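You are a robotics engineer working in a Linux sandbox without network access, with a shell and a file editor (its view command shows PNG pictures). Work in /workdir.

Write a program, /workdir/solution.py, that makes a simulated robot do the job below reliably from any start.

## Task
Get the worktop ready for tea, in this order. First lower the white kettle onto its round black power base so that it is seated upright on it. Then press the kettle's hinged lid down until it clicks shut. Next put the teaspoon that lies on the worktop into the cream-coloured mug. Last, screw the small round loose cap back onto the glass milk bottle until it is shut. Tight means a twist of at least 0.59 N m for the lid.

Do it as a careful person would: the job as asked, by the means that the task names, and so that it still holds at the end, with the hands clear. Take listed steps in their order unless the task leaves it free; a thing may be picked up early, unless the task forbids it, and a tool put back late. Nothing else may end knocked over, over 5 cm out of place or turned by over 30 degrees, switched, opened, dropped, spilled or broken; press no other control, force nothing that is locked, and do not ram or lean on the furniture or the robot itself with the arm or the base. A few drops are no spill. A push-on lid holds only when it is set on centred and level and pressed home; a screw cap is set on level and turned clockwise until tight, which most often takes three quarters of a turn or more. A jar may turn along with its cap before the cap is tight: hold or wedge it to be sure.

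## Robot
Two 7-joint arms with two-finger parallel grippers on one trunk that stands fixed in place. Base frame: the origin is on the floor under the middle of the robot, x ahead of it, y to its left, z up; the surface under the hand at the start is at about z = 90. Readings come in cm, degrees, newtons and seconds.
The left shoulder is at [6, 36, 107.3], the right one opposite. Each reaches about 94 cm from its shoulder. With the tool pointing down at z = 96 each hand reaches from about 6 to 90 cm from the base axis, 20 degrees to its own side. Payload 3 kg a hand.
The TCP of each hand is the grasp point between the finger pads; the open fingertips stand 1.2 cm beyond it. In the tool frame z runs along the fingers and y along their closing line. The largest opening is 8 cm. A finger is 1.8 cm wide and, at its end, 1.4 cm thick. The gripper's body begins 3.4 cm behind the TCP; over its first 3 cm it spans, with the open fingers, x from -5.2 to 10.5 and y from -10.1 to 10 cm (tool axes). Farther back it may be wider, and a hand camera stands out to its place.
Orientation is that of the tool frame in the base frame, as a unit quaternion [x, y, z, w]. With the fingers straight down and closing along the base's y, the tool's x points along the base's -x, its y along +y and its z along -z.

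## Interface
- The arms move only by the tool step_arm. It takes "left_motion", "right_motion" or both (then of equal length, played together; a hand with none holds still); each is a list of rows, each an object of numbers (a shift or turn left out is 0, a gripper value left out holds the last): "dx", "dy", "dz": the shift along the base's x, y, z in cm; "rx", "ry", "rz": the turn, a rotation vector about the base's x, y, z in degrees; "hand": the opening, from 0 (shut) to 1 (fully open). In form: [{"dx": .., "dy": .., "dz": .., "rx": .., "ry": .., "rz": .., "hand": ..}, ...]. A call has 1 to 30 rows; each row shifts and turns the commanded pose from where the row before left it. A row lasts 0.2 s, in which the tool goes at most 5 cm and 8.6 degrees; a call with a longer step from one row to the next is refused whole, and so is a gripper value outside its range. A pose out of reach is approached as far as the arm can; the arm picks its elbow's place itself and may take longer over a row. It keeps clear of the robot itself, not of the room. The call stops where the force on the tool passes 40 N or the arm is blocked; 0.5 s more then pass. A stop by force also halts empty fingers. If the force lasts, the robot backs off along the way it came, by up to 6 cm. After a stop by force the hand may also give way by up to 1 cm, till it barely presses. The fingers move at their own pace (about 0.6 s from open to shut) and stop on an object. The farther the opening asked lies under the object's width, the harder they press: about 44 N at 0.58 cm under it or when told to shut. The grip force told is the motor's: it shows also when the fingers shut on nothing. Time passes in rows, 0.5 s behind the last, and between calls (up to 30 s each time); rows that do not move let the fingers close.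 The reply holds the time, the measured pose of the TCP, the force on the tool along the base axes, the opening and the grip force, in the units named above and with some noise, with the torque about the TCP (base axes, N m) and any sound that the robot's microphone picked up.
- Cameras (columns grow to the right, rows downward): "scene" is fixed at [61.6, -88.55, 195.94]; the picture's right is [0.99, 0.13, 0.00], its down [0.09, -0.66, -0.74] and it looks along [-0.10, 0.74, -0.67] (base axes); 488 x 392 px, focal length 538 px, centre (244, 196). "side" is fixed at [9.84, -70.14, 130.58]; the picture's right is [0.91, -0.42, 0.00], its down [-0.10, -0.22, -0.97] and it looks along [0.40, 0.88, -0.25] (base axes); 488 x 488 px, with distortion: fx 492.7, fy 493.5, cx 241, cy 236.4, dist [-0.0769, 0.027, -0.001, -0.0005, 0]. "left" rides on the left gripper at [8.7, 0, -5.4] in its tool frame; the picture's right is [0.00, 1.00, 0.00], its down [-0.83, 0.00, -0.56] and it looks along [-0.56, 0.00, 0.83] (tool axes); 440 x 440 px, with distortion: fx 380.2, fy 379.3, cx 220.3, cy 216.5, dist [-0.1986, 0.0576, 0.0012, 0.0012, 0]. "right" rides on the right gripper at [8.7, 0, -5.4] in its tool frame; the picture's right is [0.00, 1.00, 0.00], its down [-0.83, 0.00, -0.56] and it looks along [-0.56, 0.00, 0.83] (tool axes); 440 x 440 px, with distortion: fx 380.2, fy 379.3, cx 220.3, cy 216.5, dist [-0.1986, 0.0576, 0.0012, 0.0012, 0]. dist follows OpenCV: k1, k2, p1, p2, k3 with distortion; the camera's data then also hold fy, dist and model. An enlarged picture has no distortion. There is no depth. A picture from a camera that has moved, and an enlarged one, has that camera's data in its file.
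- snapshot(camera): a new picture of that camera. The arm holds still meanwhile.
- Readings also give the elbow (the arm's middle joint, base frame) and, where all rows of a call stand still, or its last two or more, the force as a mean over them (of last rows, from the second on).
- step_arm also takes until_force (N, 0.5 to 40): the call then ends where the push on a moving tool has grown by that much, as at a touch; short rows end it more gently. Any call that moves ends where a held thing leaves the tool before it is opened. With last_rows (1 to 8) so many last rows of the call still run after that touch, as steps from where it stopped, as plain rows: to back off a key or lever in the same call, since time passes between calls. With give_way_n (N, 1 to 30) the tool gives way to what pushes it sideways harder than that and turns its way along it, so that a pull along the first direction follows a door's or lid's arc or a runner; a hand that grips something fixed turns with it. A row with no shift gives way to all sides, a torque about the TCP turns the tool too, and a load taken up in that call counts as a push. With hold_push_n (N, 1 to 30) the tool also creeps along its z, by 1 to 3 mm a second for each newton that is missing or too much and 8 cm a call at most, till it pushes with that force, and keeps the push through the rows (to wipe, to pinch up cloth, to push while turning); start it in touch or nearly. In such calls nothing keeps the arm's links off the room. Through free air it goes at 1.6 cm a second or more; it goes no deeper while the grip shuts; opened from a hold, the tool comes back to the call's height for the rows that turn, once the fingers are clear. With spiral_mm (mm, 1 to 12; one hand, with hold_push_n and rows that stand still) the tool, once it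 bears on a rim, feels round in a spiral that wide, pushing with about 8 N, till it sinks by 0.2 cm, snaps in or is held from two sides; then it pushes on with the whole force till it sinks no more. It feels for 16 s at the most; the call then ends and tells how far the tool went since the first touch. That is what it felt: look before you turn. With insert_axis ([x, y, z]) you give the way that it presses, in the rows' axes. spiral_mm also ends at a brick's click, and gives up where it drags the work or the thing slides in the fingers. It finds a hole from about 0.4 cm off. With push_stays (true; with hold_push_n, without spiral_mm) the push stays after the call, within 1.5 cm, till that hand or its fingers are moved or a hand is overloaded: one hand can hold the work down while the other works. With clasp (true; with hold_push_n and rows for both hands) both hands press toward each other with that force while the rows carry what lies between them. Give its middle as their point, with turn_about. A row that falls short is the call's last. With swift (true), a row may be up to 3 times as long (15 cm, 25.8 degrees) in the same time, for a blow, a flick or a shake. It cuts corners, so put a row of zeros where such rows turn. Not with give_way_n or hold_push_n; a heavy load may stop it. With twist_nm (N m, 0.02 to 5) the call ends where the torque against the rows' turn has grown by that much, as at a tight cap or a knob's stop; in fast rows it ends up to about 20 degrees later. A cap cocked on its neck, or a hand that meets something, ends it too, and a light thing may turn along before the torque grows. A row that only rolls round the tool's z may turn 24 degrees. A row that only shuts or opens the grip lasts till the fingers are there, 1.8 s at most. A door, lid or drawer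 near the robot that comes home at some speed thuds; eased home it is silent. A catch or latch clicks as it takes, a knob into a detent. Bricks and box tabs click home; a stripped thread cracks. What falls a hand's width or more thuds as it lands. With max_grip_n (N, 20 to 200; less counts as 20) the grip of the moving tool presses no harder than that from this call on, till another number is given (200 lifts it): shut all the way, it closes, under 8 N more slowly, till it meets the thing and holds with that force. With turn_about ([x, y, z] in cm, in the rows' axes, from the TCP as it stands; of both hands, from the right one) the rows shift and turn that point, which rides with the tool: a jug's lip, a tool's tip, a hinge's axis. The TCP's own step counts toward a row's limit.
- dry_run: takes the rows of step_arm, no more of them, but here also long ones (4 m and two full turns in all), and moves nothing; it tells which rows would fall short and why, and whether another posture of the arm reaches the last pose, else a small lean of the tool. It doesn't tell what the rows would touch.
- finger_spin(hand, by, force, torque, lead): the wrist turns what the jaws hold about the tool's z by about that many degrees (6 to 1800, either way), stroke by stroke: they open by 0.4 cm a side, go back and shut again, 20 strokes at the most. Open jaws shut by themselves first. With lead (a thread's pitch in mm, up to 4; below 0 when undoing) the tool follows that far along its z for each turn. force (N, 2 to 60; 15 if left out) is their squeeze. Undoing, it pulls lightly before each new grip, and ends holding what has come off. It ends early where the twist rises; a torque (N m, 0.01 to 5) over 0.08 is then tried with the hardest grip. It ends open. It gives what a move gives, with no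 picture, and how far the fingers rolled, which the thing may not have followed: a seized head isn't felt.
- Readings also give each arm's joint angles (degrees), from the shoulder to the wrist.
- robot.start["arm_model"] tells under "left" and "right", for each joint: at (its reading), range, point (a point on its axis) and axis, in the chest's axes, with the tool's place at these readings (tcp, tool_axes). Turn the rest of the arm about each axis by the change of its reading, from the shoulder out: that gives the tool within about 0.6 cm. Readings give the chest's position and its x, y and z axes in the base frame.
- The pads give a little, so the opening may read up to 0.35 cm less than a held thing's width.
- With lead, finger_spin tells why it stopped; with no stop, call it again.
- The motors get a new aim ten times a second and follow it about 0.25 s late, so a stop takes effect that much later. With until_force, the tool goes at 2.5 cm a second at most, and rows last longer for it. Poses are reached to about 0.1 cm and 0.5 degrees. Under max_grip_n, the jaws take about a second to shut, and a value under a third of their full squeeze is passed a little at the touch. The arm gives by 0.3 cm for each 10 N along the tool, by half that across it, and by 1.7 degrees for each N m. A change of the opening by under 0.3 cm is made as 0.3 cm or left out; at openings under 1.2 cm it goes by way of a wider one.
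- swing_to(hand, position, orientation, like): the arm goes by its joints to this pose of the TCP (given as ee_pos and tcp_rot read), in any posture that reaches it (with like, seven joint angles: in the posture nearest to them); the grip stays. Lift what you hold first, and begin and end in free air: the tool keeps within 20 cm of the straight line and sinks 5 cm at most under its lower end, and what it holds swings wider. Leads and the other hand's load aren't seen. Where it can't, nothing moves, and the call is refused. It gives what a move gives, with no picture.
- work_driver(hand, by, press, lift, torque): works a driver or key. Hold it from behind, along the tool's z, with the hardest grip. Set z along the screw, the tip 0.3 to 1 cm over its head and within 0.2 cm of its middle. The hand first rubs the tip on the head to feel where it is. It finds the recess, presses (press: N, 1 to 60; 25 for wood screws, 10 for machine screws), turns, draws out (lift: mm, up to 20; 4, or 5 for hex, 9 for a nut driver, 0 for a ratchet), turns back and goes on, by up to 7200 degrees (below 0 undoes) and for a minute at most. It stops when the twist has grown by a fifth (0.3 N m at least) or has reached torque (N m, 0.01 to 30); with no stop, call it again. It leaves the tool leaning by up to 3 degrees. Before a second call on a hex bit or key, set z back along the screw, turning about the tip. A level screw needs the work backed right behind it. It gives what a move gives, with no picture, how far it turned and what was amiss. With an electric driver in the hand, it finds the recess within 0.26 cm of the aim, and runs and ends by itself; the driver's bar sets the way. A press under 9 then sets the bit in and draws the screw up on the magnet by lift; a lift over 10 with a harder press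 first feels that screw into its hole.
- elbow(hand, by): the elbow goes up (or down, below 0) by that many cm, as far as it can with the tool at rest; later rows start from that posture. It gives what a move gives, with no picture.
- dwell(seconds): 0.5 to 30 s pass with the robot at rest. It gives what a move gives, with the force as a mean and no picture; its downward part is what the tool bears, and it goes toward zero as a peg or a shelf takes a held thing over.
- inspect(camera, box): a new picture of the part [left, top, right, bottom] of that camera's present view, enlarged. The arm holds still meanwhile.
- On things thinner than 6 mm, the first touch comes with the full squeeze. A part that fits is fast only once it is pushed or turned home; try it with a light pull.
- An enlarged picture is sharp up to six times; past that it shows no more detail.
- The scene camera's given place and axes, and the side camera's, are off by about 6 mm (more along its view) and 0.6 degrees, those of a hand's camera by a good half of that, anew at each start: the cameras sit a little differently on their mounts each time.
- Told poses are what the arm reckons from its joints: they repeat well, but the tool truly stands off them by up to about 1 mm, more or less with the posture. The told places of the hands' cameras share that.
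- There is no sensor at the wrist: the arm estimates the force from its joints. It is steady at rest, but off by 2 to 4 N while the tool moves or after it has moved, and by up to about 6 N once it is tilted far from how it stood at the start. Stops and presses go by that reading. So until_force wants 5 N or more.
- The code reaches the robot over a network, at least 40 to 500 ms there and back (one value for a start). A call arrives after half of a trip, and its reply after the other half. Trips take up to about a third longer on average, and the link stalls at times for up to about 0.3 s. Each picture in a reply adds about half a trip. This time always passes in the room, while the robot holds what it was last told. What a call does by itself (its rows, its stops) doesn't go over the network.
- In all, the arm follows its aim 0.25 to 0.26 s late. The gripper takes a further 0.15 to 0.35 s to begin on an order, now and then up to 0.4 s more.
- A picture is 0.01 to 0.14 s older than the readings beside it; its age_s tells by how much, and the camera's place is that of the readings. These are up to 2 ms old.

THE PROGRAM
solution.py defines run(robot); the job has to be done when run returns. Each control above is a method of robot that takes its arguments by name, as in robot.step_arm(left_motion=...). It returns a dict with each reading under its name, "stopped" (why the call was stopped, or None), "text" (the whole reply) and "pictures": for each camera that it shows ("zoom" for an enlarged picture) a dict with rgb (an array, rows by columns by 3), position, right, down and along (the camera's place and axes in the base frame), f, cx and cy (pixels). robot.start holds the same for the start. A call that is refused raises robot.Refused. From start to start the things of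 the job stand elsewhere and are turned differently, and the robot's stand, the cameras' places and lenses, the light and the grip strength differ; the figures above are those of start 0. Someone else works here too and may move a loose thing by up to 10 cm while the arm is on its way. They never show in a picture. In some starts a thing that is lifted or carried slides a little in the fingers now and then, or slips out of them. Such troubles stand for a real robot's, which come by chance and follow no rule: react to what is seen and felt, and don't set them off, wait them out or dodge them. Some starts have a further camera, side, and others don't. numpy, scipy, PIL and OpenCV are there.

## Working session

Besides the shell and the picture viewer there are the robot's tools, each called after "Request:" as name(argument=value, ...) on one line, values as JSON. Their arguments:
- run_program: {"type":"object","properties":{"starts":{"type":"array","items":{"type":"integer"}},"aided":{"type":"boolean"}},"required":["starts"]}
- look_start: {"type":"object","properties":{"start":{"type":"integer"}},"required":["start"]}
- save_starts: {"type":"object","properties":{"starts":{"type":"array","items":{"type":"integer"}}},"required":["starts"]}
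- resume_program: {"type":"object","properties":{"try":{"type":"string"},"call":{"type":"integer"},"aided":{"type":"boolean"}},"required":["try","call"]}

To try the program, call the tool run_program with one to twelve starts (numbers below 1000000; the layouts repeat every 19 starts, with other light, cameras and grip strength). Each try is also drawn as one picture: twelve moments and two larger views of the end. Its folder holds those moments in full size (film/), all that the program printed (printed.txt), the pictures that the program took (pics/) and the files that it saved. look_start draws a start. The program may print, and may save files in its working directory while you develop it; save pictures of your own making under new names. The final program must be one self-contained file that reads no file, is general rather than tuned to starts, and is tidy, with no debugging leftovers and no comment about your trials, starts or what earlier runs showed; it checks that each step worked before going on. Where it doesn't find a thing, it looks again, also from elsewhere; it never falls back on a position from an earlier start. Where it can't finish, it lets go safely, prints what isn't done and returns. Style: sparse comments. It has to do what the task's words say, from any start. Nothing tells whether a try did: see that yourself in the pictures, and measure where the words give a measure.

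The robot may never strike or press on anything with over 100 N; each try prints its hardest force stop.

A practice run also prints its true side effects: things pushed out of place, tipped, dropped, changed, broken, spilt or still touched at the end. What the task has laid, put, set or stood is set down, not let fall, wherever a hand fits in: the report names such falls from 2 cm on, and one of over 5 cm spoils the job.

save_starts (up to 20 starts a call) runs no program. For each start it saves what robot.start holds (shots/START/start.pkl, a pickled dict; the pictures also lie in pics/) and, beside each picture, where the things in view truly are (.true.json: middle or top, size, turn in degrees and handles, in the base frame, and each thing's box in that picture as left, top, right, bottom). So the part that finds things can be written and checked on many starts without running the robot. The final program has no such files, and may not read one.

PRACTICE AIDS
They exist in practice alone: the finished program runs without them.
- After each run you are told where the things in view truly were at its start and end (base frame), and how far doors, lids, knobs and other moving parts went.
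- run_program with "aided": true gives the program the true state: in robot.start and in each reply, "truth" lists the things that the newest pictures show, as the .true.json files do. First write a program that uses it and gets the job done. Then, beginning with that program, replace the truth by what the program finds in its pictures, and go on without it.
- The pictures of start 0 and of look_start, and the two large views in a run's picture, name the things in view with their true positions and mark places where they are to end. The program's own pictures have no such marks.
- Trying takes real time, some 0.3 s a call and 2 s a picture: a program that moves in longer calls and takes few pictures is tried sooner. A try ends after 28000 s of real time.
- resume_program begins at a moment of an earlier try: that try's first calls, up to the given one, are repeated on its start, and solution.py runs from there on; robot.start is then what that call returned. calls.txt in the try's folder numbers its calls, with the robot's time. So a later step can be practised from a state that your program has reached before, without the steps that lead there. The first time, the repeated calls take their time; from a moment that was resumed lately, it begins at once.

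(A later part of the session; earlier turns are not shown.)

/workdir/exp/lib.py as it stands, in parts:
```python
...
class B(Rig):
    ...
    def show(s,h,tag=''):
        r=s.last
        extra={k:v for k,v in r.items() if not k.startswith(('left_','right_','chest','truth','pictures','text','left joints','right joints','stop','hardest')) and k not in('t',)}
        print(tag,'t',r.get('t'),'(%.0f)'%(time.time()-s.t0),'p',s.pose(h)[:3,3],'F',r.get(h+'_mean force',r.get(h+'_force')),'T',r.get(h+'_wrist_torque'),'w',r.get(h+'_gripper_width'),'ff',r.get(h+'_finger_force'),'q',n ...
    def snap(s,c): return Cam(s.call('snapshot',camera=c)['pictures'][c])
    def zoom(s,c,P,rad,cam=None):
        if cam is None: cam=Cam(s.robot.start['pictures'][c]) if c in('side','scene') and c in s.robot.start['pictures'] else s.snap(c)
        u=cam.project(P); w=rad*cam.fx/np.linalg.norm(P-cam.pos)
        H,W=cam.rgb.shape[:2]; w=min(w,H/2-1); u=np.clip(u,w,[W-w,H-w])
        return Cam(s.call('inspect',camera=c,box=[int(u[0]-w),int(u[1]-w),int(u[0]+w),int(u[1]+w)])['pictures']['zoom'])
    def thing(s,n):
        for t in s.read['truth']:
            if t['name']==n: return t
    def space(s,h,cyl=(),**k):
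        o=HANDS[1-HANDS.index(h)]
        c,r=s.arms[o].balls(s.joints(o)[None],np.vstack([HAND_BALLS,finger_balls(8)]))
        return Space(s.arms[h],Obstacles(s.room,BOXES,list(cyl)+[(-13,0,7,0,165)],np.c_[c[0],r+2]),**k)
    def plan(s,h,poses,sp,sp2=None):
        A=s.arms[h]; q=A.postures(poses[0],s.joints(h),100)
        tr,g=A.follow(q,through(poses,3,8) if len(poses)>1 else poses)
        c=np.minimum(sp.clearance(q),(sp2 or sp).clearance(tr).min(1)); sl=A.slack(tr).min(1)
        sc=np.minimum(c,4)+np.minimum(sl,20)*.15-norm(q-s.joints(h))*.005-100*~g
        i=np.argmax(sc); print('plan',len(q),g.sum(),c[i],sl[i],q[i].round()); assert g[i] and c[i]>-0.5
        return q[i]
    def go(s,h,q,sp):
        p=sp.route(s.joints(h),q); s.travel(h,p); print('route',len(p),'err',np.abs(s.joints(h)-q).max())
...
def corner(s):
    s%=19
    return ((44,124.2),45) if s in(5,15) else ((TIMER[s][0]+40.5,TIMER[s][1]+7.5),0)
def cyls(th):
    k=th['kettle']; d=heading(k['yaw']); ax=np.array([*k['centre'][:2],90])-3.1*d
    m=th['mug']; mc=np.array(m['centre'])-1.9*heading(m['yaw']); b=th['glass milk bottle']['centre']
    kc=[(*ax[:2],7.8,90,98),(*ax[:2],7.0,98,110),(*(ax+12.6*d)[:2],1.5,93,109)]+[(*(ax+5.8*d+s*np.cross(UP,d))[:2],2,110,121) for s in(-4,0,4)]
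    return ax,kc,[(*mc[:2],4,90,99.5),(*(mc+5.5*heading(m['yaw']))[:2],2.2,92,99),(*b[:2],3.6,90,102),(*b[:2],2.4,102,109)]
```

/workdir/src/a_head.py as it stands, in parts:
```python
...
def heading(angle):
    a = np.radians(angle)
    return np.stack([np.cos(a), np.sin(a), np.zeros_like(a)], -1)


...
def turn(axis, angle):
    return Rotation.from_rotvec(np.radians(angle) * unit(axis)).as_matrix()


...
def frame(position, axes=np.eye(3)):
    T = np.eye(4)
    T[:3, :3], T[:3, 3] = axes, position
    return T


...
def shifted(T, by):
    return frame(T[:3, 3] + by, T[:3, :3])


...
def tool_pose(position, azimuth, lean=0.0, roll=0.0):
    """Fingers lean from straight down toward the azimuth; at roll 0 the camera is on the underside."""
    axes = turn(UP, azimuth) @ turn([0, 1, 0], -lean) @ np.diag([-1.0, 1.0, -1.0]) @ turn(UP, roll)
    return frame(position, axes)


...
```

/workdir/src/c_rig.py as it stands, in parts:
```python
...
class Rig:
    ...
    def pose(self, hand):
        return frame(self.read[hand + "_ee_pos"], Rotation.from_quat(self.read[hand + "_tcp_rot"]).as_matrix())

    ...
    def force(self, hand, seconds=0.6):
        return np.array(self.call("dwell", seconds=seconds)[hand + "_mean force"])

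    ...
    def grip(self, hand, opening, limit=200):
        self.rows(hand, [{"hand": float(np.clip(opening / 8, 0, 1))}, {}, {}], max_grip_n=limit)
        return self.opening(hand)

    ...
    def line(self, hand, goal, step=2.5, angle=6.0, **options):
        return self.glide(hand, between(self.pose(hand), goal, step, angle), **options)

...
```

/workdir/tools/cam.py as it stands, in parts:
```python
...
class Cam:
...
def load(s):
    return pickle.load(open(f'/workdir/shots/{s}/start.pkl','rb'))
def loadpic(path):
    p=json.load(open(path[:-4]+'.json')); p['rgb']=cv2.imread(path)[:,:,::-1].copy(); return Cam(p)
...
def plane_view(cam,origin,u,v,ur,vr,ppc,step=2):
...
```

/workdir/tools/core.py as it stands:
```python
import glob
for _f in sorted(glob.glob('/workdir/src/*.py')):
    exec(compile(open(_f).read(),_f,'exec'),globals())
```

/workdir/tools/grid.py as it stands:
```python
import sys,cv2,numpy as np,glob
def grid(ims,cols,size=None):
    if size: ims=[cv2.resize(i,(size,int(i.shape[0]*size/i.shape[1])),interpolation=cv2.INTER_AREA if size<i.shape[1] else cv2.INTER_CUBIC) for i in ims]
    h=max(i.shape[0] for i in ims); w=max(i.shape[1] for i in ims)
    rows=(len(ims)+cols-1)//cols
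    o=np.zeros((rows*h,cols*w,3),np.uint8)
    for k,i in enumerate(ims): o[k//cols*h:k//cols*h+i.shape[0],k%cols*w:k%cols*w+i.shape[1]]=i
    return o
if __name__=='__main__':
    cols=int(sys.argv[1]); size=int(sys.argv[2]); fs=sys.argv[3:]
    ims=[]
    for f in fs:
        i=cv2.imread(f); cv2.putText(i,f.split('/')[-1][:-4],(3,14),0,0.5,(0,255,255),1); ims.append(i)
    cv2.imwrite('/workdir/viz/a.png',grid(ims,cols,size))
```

```bash
cd /workdir; cat > solution.py <<'EOF'
import sys; sys.path.insert(0,'/workdir/exp')
from lib import *
def run(robot):
    b=B(robot,*corner(7)); h='left'
    th={t['name']:t for t in robot.start['truth']}
    ax,kc,oc=cyls(th); K=frame(ax,turn(UP,th['kettle']['yaw']))
    def lid():
        b.zoom('side',ax+22*UP,16); return (b.thing('kettle lid') or {}).get('now'), (b.thing('kettle') or {}).get('centre')
    b.grip(h,0)
    sp=b.space(h,kc+oc,opening=0)
    P=lambda x,z: K@tool_pose([x,0,z],180,20,0)
    q=b.plan(h,[P(12,29.5),P(2,29.5),P(1,24.5)],sp,b.space(h,oc,opening=0)); b.go(h,q,sp); b.snap(h); print(lid())
    for x in (8,7,6,5,4,3,2):
        b.line(h,P(x,29.5),0.5); b.show(h,'push %g'%x); print(lid())
    b.line(h,P(0,28),1); b.snap(h); b.force(h); b.show(h,'over')
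    for i in range(3):
        b.line(h,P(0,20),0.3,until_force=6); b.show(h,'press'); print(lid()); b.force(h); b.show(h,'press')
    b.line(h,P(0,32)); print(lid()); b.snap(h)
    # spoon
    h='right'; s=th['teaspoon']; S=frame([*s['centre'][:2],90],turn(UP,s['yaw'])); m=np.array([*oc[0][:2],90])
    g=tool_pose([-3,0,1.6],0,30,0); G=S@g
    sp=b.space(h,kc+oc,opening=3); sp2=b.space(h,kc+oc,opening=3,fingers=False)
    b.grip(h,3)
    for roll in (0,180):
        G=S@tool_pose([-3.5,0,1.6],0,25,roll)
        try: q=b.plan(h,[shifted(G,10*UP),G],sp,sp2); break
        except AssertionError: pass
    b.go(h,q,sp); b.snap(h); b.line(h,shifted(G,1*UP)); b.snap(h)
    b.line(h,shifted(G,-1*UP),0.15,until_force=5); b.show(h,'table'); b.line(h,shifted(b.pose(h),0.15*UP)); b.force(h); b.show(h,'table')
    b.grip(h,0,20); b.show(h,'grip'); b.snap(h); print(b.thing('teaspoon'))
    g=np.linalg.inv(S)@b.pose(h)
    b.line(h,shifted(b.pose(h),18*UP)); b.snap(h); print(b.thing('teaspoon')); b.show(h,'up')
    tip=frame([-7,0,-1.0])
    E=frame(m+[0,0,0.9],turn(UP,s['yaw'])@turn([0,1,0],75))@tip@g
    E=shifted(E,1.6*heading(s['yaw']))
    b.line(h,shifted(E,12*UP)); b.snap(h); print(b.thing('teaspoon')); b.show(h,'over')
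    b.line(h,shifted(E,1*UP),1); b.snap(h); print(b.thing('teaspoon')); b.show(h,'in')
    b.line(h,shifted(E,-1*UP),0.15,until_force=5); b.snap(h); print(b.thing('teaspoon')); b.show(h,'down'); b.zoom('side',m+6*UP,12)
    b.grip(h,3); b.snap(h); print(b.thing('teaspoon')); b.line(h,shifted(b.pose(h),10*UP));  b.snap(h); print(b.thing('teaspoon')); b.zoom('side',m+6*UP,12)
EOF
```

```text
(no output)
```

Request:
run_program(starts=[7], aided=true)

```text
start 7: the program ran to its end; ended at 80 s after 57 calls; force stops 1, the hardest at 40 N; side effects: none; picture: runs/015_start7/film.png
truly, at the start (base frame, cm): kettle middle [50.7, 22.4, 99.8], turned -176.0 degrees; kettle base top [98.9, 45.3, 91.7], turned -55.0 degrees; kettle lid middle [48.5, 22.1, 115.6], turned to 81.8 degrees (shut 0.0, open 82.0); teaspoon middle [61.8, -24.2, 90.7], turned -166.0 degrees; mug middle [49.9, -2.9, 94.7], turned -38.0 degrees; glass milk bottle middle [74.6, -8.1, 99.4], turned 72.0 degrees; lid middle [60.0, -17.0, 90.6], turned -90.0 degrees
truly, at the end (base frame, cm): kettle middle [50.7, 22.4, 99.8], turned -176.0 degrees; kettle base top [98.9, 45.3, 91.7], turned -55.0 degrees; kettle lid middle [53.5, 22.5, 109.9], turned to -0.0 degrees (shut 0.0, open 82.0); teaspoon middle [50.1, -1.2, 96.8], turned -169.0 degrees; mug middle [49.9, -2.9, 94.7], turned -38.0 degrees; glass milk bottle middle [74.6, -8.1, 99.4], turned 72.0 degrees; lid middle [60.0, -17.0, 90.6], turned -90.0 degrees; kettle switch middle [47.6, 31.8, 92.2], turned to 0.0 degrees (shut 0.0, open 14.0); kitchen scale tare button middle [71.9, 9.5, 91.9], slid to -0.0 (shut 0.0, open 0.2); kitchen scale middle [80.5, 15.0, 90.9], turned -90.0 degrees; dial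 middle [74.0, 48.0, 94.8], turned to 0.0 degrees (shut 0.0, open 355.0); kitchen timer middle [74.0, 48.0, 91.7], turned -75.0 degrees
truly, parts that move: kettle lid turns from 0 (shut) to 82 (open) degrees: 81.8 at the start, -0 to 81.8 on the way, -0 at the end; kettle switch turns from 0 (shut) to 14 (open) degrees: 0 at the start, 0 to 0 on the way, 0 at the end; kitchen scale tare button slides from 0 (shut) to 2 (open) mm: -0 at the start, -0 to -0 on the way, -0 at the end; dial turns from 0 (shut) to 355 (open) degrees: 0 at the start, 0 to 0 on the way, 0 at the end; top drawer slides from 0 (shut) to 475 (open) mm: 0 at the start, 0 to 0 on the way, 0 at the end; second drawer slides from 0 (shut) to 475 (open) mm: 0 at the start, 0 to 0 on the way, 0 at the end; third drawer slides from 0 (shut) to 475 (open) mm: 0 at the start, 0 to 0 on the way, 0 at the end
 limit at 40 N (the readings are from after the stop); the commanded pose is now the measured one
  STOPPED step_arm stopped in row 25 (right hand): the force on the tool changed by as much as was asked; the commanded pose now lies on the row's line, as far along as the tool got
table t 54.5 (87) p [ 64.96 -23.31  91.51] F [-0.3, -1.0, 0.8] T [-0.04, -0.12, 0.01] w 3.04 ff 0.2 q [8, 34, 5, 90, -3, 80, 1] 
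table t 57.0 (90) p [ 64.95 -23.3   91.63] F [-0.16, -0.97, 0.2] T [-0.03, -0.08, -0.04] w 3.04 ff 0.1 q [8, 34, 5, 90, -3, 80, 1] 
grip t 59.8 (94) p [ 64.96 -23.29  91.62] F [-0.24, -1.46, -0.07] T [0.02, -0.01, -0.04] w 0.66 ff 36.5 q [8, 34, 5, 90, -3, 81, 0] 
{'name': 'teaspoon', 'centre': [61.8, -24.1, 90.7], 'size': [14.0, 2.9, 1.4], 'yaw': -166.0, 'tilt': 0, 'foot_top_z': [90.0, 91.4], 'handles': [[63.6, -23.6, 90.7]]}
{'name': 'teaspoon', 'centre': [61.8, -24.1, 108.7], 'size': [14.0, 2.9, 1.4], 'yaw': -166.0, 'tilt': 0, 'foot_top_z': [108.0, 109.4], 'handles': [[63.7, -23.6, 108.7]]}
up t None (102) p [ 64.98 -23.31 109.61] F None T None w None ff None q [8, 27, 6, 74, -2, 103, 0] {'taken': ''}
{'name': 'teaspoon', 'centre': [48.9, -1.5, 109.6], 'size': [14.0, 2.9, 1.4], 'yaw': -165.0, 'tilt': 75, 'foot_top_z': [102.7, 116.6], 'handles': [[49.4, -1.3, 111.5]]}
over t None (111) p [ 48.79  -1.43 113.05] F None T None w None ff None q [-6, -21, 41, 143, -40, 9, 63] {'taken': ''}
{'name': 'teaspoon', 'centre': [48.9, -1.6, 98.6], 'size': [14.0, 2.9, 1.4], 'yaw': -168.0, 'tilt': 75, 'foot_top_z': [91.6, 105.5], 'handles': [[49.4, -1.4, 100.4]]}
in t None (119) p [ 48.83  -1.61 101.98] F None T None w None ff None q [-49, -33, 80, 146, -49, -13, 83] {'taken': ''}
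  STOPPED step_arm stopped in row 11 (right hand): the force on the tool changed by as much as was asked; the commanded pose now lies on the row's line, as far along as the tool got
{'name': 'teaspoon', 'centre': [48.9, -1.5, 97.4], 'size': [14.0, 2.9, 1.4], 'yaw': -167.0, 'tilt': 75, 'foot_top_z': [90.5, 104.3], 'handles': [[49.5, -1.3, 99.2]]}
down t None (125) p [ 48.93  -1.48 100.78] F None T None w None ff None q [-52, -35, 84, 146, -48, -16, 84] {'taken': ''}
{'name': 'teaspoon', 'centre': [50.1, -1.2, 96.8], 'size': [14.0, 2.9, 1.4], 'yaw': -169.0, 'tilt': 64, 'foot_top_z': [90.1, 103.5], 'handles': [[51.0, -1.0, 98.6]]}
{'name': 'teaspoon', 'centre': [50.1, -1.2, 96.8], 'size': [14.0, 2.9, 1.4], 'yaw': -169.0, 'tilt': 64, 'foot_top_z': [90.1, 103.5], 'handles': [[51.0, -1.0, 98.6]]}
```

```bash
cd /workdir; cut -c1-250 runs/015_start7/printed.txt | head -36; python3 tools/grid.py 6 280 $(ls runs/015_start7/pics/*.png | grep -v 000_)
```

```text
plan 19 18 3.1374435286109605 32.07602424346794 [ 11. -44.  12. 145.  -0.  60.  25.]
route 2 err 0.40097874631952024
(81.8, [50.7, 22.4, 99.8])
push 8 t 8.1 (13) p [ 45.82  22.04 119.6 ] F [-1.2, 0.3, 0.7] T [0.0, -0.13, -0.04] w 0.0 ff 35.4 q [9, -37, 11, 140, -2, 57, 24] 
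(76.8, [50.7, 22.4, 99.8])
push 7 t 9.8 (17) p [ 46.77  22.09 119.62] F [-0.1, -0.6, 3.7] T [0.13, -0.15, 0.16] w 0.0 ff 34.7 q [9, -35, 10, 139, -2, 56, 23] 
(70.5, [50.7, 22.4, 99.8])
push 6 t 11.8 (21) p [ 47.86  22.2  119.17] F [-1.0, 0.7, 0.0] T [-0.11, -0.07, 0.0] w 0.0 ff 34.8 q [8, -33, 10, 138, -2, 56, 23] {'heard': 'click'}
(-0.0, [50.7, 22.4, 99.8])
push 5 t 13.7 (25) p [ 48.79  22.26 119.62] F [-0.2, 0.6, 0.1] T [0.04, 0.01, -0.06] w 0.0 ff 34.9 q [8, -32, 10, 136, -2, 56, 23] 
(-0.0, [50.7, 22.4, 99.8])
push 4 t 15.7 (28) p [ 49.79  22.36 119.48] F [-1.1, 0.7, 0.4] T [-0.13, -0.03, -0.03] w 0.0 ff 34.7 q [8, -30, 10, 135, -3, 55, 23] 
(-0.0, [50.7, 22.4, 99.8])
push 3 t 17.6 (31) p [ 50.8   22.47 119.49] F [-1.0, -0.9, -0.4] T [0.06, -0.04, 0.12] w 0.0 ff 34.6 q [8, -28, 10, 134, -3, 55, 23] 
(-0.0, [50.7, 22.4, 99.8])
push 2 t 19.3 (34) p [ 51.85  22.47 119.48] F [-1.6, -2.3, -2.1] T [0.23, -0.14, 0.13] w 0.0 ff 34.6 q [7, -26, 10, 132, -3, 54, 22] 
(-0.0, [50.7, 22.4, 99.8])
over t 23.2 (40) p [ 53.79  22.58 118.08] F [-1.52, -1.75, -1.36] T [0.25, -0.1, 0.1] w 0.0 ff 34.7 q [7, -23, 10, 132, -4, 52, 22] 
  STOPPED step_arm stopped in row 16 (left hand): the force on the tool changed by as much as was asked; the commanded pose now lies on the row's line, as far along as the tool got
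press t 27.4 (45) p [ 53.78  22.56 113.75] F [-0.4, -0.4, 0.4] T [0.12, -0.11, 0.11] w 0.0 ff 34.8 q [6, -21, 10, 137, -5, 45, 23] 
(-0.0, [50.7, 22.4, 99.8])
press t 29.3 (49) p [ 53.78  22.56 113.75] F [-0.37, -0.37, 0.03] T [0.12, -0.1, 0.12] w 0.0 ff 34.9 q [6, -21, 10, 137, -5, 45, 23] 
  STOPPED step_arm stopped in row 3 (left hand): the force on the tool changed by as much as was asked; the commanded pose now lies on the row's line, as far along as the tool got
press t 30.7 (52) p [ 53.78  22.56 113.75] F [-0.5, -0.7, 0.0] T [0.13, -0.14, -0.02] w 0.0 ff 35.2 q [6, -21, 10, 136, -5, 46, 23] 
(-0.0, [50.7, 22.4, 99.8])
press t 32.6 (55) p [ 53.78  22.55 113.75] F [-0.62, -0.63, -0.31] T [0.13, -0.14, 0.0] w 0.0 ff 35.2 q [6, -21, 10, 136, -5, 46, 23] 
  STOPPED step_arm stopped in row 3 (left hand): the force on the tool changed by as much as was asked; the commanded pose now lies on the row's line, as far along as the tool got
press t 34.0 (57) p [ 53.78  22.55 113.75] F [-0.4, -0.1, 0.1] T [0.01, -0.1, 0.02] w 0.0 ff 34.9 q [6, -21, 10, 136, -5, 46, 23] 
(-0.0, [50.7, 22.4, 99.8])
press t 35.9 (60) p [ 53.78  22.55 113.75] F [-0.58, -0.15, -0.33] T [0.01, -0.1, 0.04] w 0.0 ff 34.7 q [6, -21, 10, 136, -5, 46, 23] 
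(-0.0, [50.7, 22.4, 99.8])
plan 17 16 -7.815158994223879 38.033425376843496 [ -14.   34.   35.   82.  -16.   95. -171.]
plan 22 20 -7.815158994225229 64.28391669967993 [11. 29.  2. 83. -1. 93. -1.]
route 2 err 0.6009787463195213
  STOPPED step_arm stopped in row 15 (right hand): the force on the tool passed its limit at 40 N (the readings are from after the stop); the commanded pose is now the measured one
  STOPPED step_arm stopped in row 25 (right hand): the force on the tool changed by as much as was asked; the commanded pose now lies on the row's line, as far along as the tool got
```

View /workdir/viz/a.png

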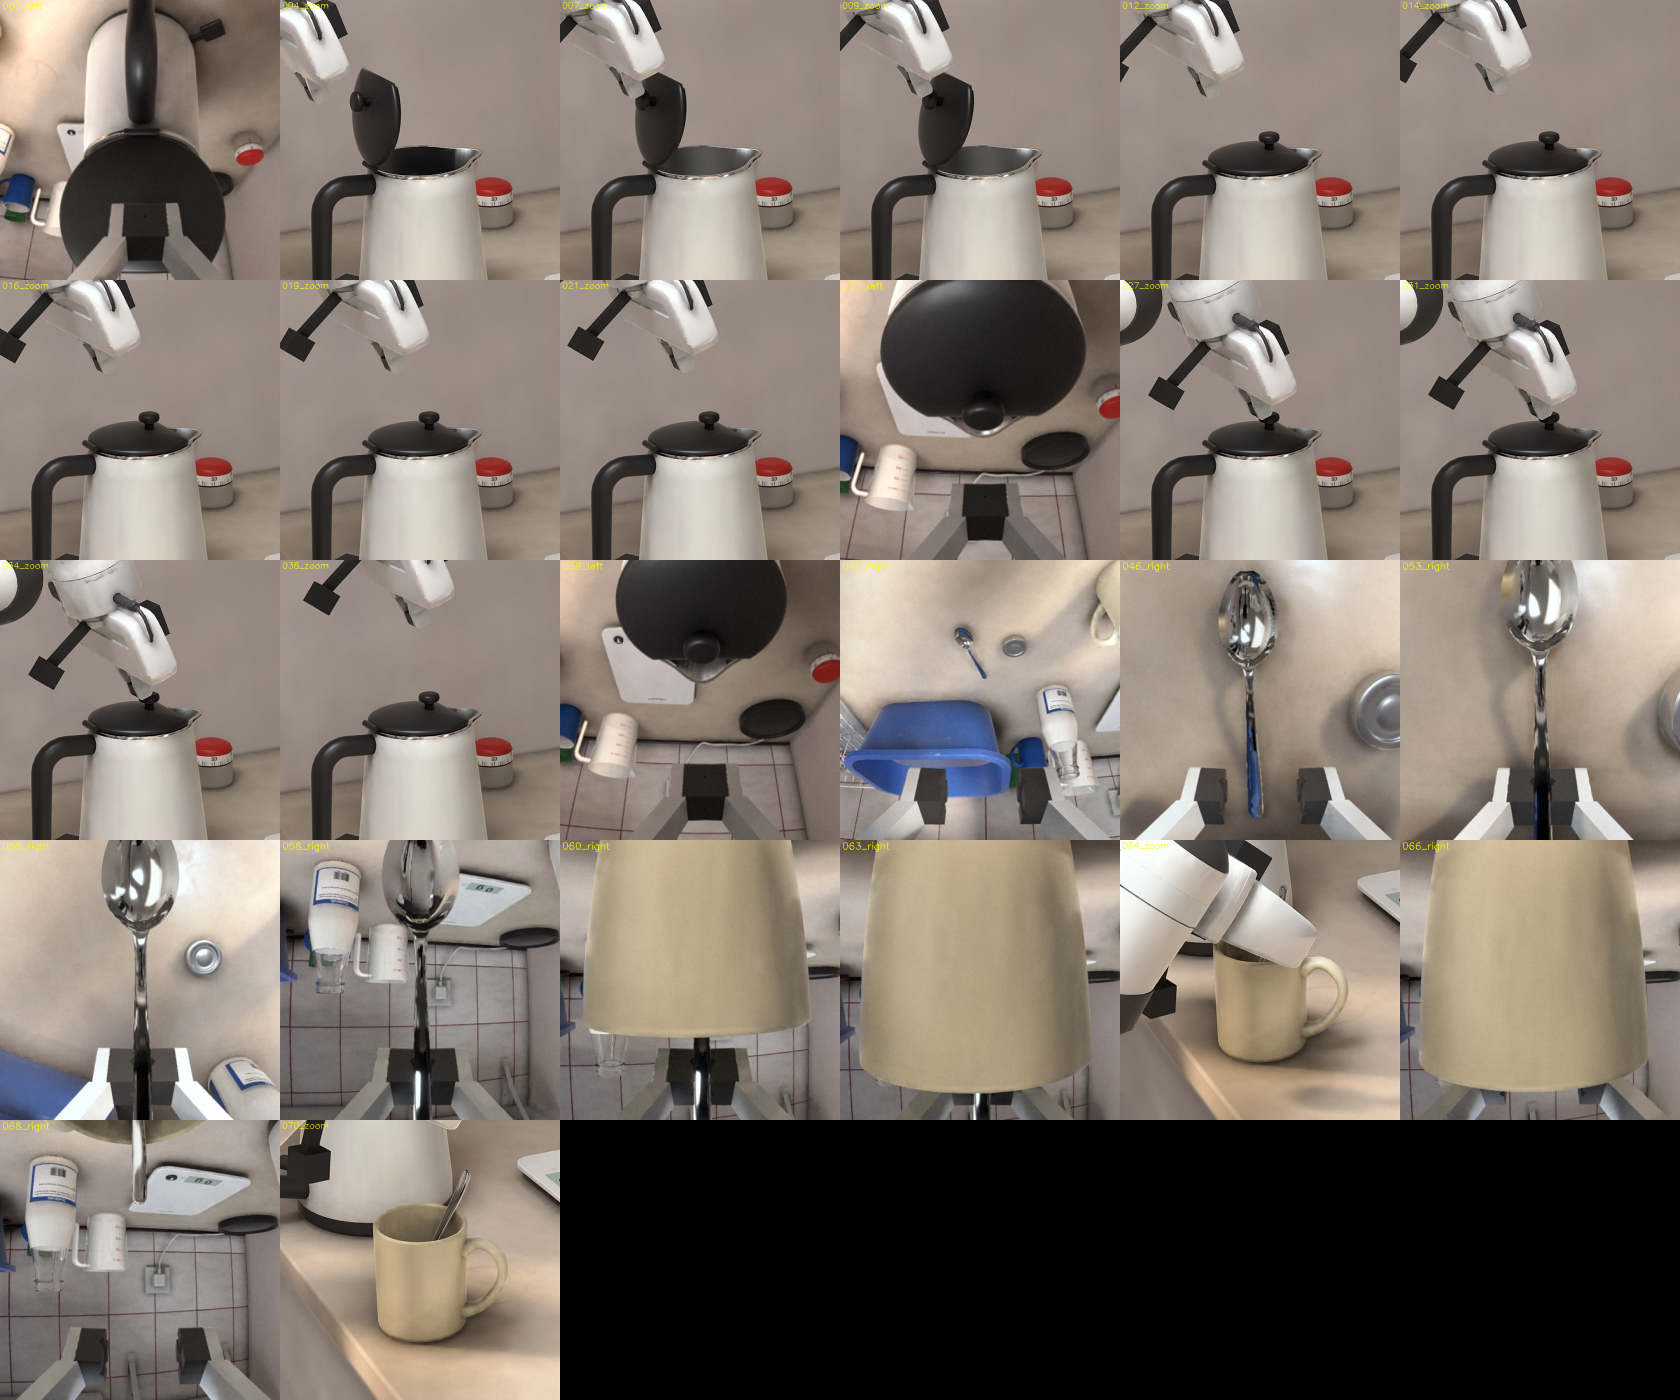

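```bash
cd /workdir; python3 - <<'EOF'
import sys; sys.path.insert(0,'/workdir/exp'); sys.path.insert(0,'/workdir/tools')
from lib import *
from cam import *
from grid import grid
ims=[]
for f,s in (('runs/015_start7/pics/043_right.png',7),('runs/015_start7/pics/000_right.png',7),('runs/015_start7/pics/000_side.png',7),('shots/18/pics/000_side.png',18)):
  for z in (103,105):
    c,ang=corner(s); room=frame([*c,z],turn(UP,ang))
    ims.append(plane_view(loadpic(f),room[:3,3],room[:3,0],room[:3,1],(-60,0),(-115,-55),7,5))
cv2.imwrite('viz/a.png',grid(ims,4))
EOF
ls runs/015_start7/film; grep -n "" runs/015_start7/calls.txt | sed -n 34,42p
```

```text
00_0s.png
01_5s.png
02_18s.png
03_23s.png
04_29s.png
05_34s.png
06_48s.png
07_55s.png
08_60s.png
09_67s.png
10_79s.png
11_80s.png
34:34 41.0 s step_arm
35:35 43.8 s swing_to
36:36 44.1 s snapshot
37:37 48.2 s step_arm
38:38 48.5 s snapshot
39:39 54.5 s step_arm
40:40 55.6 s step_arm
41:41 57.0 s dwell
42:42 59.8 s step_arm
```

View /workdir/viz/a.png

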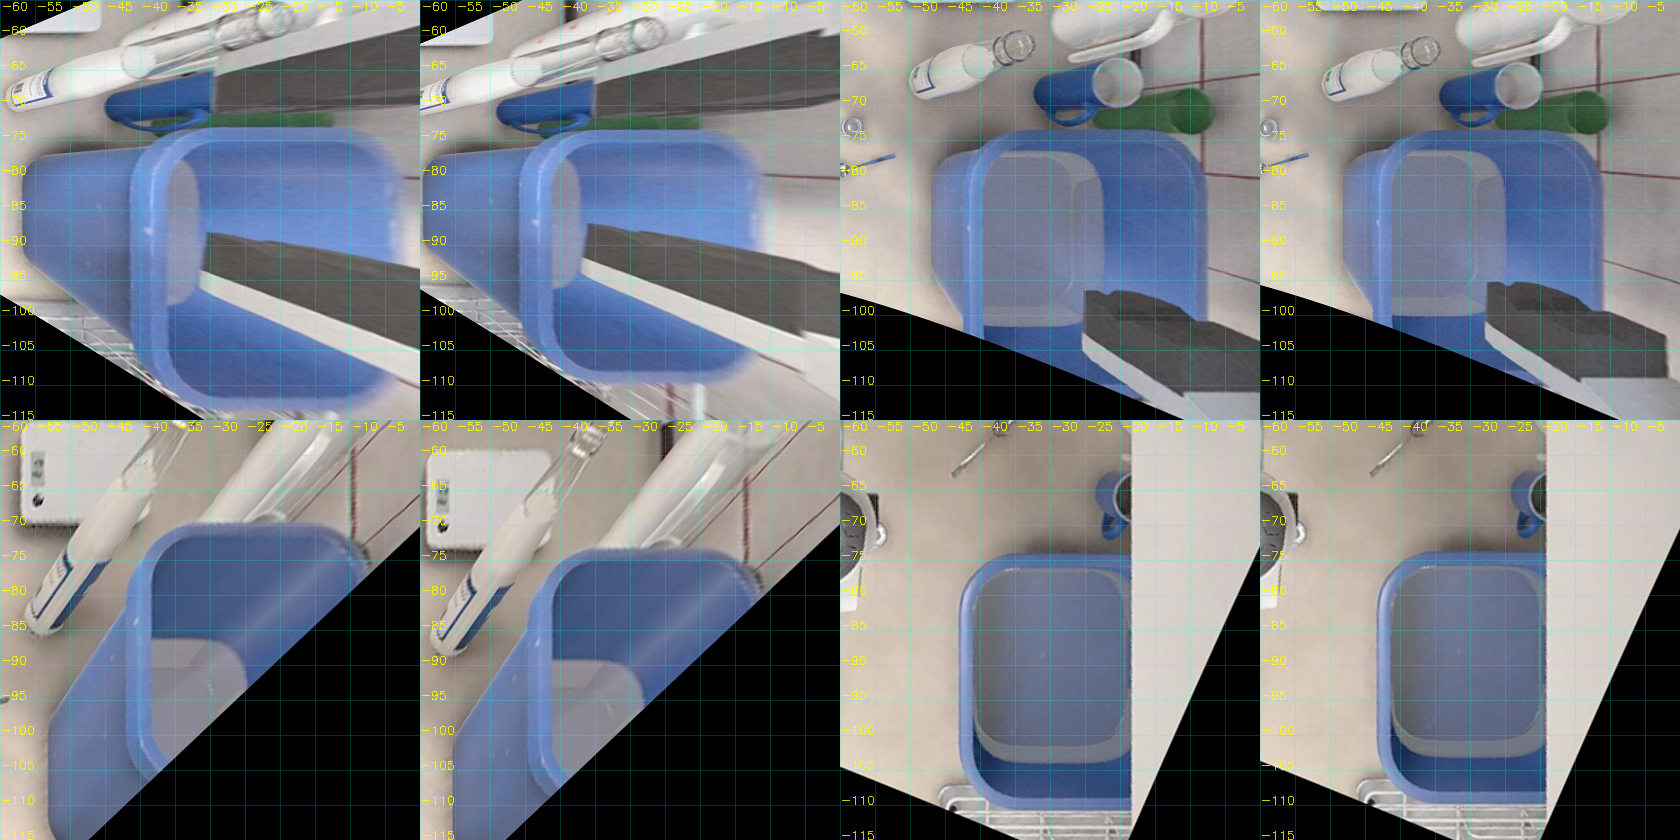

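View /workdir/runs/015_start7/film.png

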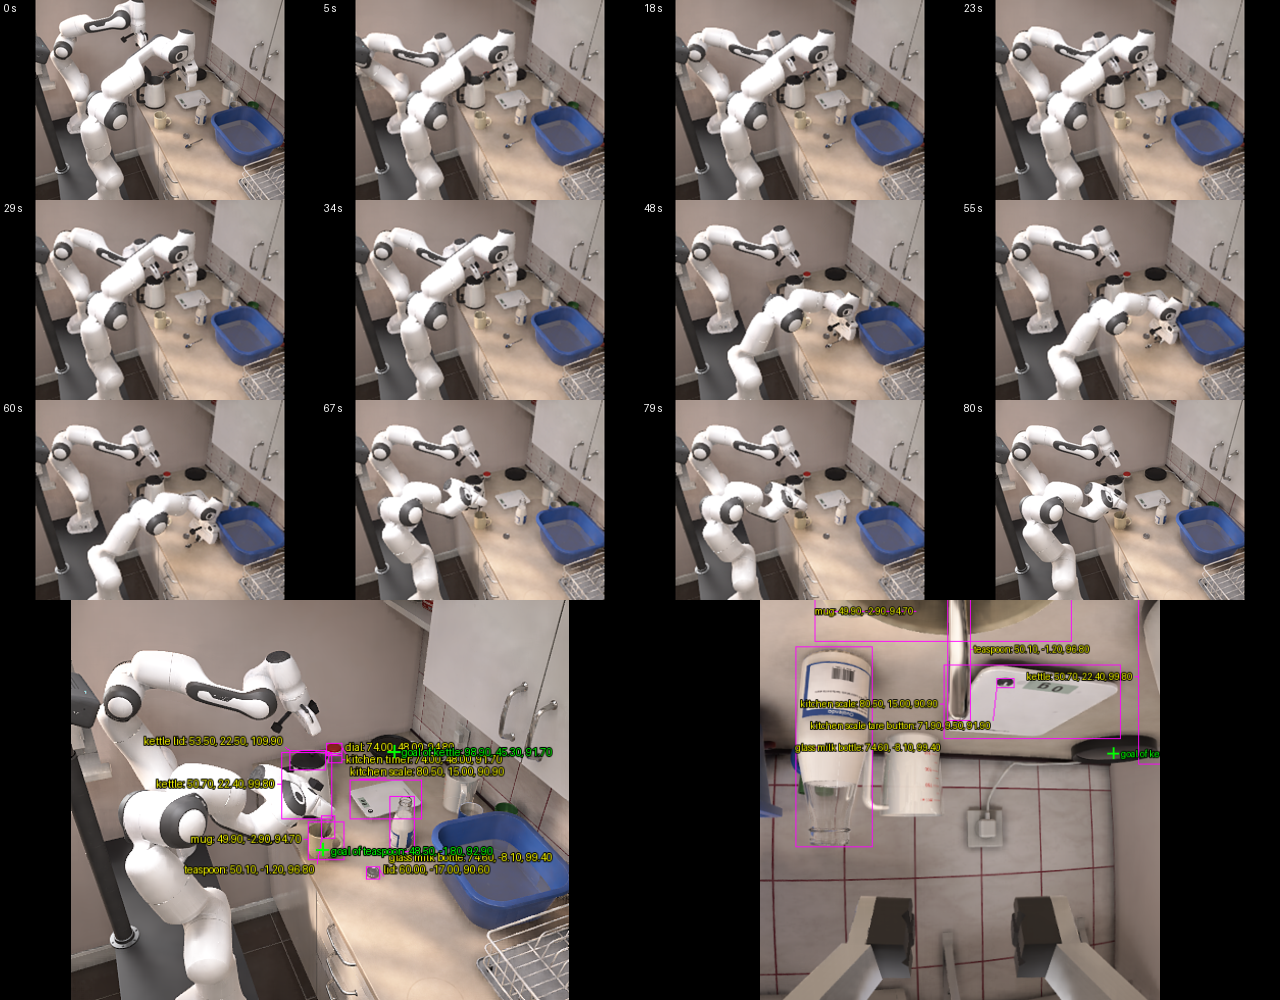

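```bash
cd /workdir; python3 - <<'EOF'
import sys; sys.path.insert(0,'/workdir/exp'); sys.path.insert(0,'/workdir/tools')
from lib import *
from cam import *
from grid import grid
ims=[]
for s in range(8):
  d=load(s)
  for h in HANDS:
    c=Cam(d['pictures'][h]); T=frame(d[h+'_ee_pos'],Rotation.from_quat(d[h+'_tcp_rot']).as_matrix())
    M=np.linalg.inv(T)@frame(c.pos,c.R.T)
    print(s,h,M[:3,3].round(2),M[:3,2].round(3),c.fx,c.cx,c.cy,c.d[:2],c.rgb.shape,d[h+'_gripper_width'])
    if s<4:
      im=c.rgb[290:,:,::-1]; ims.append(cv2.resize((255*(im/255.)**.6).astype(np.uint8),None,fx=2,fy=2,interpolation=cv2.INTER_CUBIC))
cv2.imwrite('viz/a.png',grid(ims,2))
EOF
```

```text
0 left [ 8.55  0.04 -5.36] [-0.56 -0.    0.83] 380.2 220.3 216.5 [-0.2   0.06] (440, 440, 3) 7.99
0 right [ 8.64 -0.03 -5.31] [-0.56 -0.    0.83] 380.2 220.3 216.5 [-0.2   0.06] (440, 440, 3) 7.99
1 left [ 8.74 -0.08 -5.34] [-0.56 -0.    0.83] 380.2 220.3 216.5 [-0.2   0.06] (440, 440, 3) 8.0
1 right [ 8.66  0.01 -5.33] [-0.56 -0.    0.83] 380.2 220.3 216.5 [-0.2   0.06] (440, 440, 3) 8.0
2 left [ 8.75  0.07 -5.34] [-0.56 -0.    0.83] 380.2 220.3 216.5 [-0.2   0.06] (440, 440, 3) 8.0
2 right [ 8.63  0.04 -5.33] [-0.56 -0.    0.83] 380.2 220.3 216.5 [-0.2   0.06] (440, 440, 3) 8.0
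3 left [ 8.79  0.02 -5.36] [-0.56  0.    0.83] 380.2 220.3 216.5 [-0.2   0.06] (440, 440, 3) 8.0
3 right [ 8.64  0.03 -5.3 ] [-0.56 -0.    0.83] 380.2 220.3 216.5 [-0.2   0.06] (440, 440, 3) 8.0
4 left [ 8.79  0.02 -5.37] [-0.56 -0.    0.83] 380.2 220.3 216.5 [-0.2   0.06] (440, 440, 3) 8.0
4 right [ 8.66  0.02 -5.29] [-0.56 -0.    0.83] 380.2 220.3 216.5 [-0.2   0.06] (440, 440, 3) 8.0
5 left [ 8.69 -0.15 -5.39] [-0.56  0.    0.83] 380.2 220.3 216.5 [-0.2   0.06] (440, 440, 3) 8.01
5 right [ 8.69  0.01 -5.29] [-0.56  0.    0.83] 380.2 220.3 216.5 [-0.2   0.06] (440, 440, 3) 8.01
6 left [ 8.57 -0.05 -5.36] [-0.56 -0.    0.83] 380.2 220.3 216.5 [-0.2   0.06] (440, 440, 3) 8.0
6 right [ 8.65 -0.03 -5.31] [-0.56 -0.    0.83] 380.2 220.3 216.5 [-0.2   0.06] (440, 440, 3) 8.0
7 left [ 8.71 -0.09 -5.36] [-0.56 -0.    0.83] 380.2 220.3 216.5 [-0.2   0.06] (440, 440, 3) 8.01
7 right [ 8.73  0.01 -5.29] [-0.56 -0.    0.83] 380.2 220.3 216.5 [-0.2   0.06] (440, 440, 3) 8.01
```

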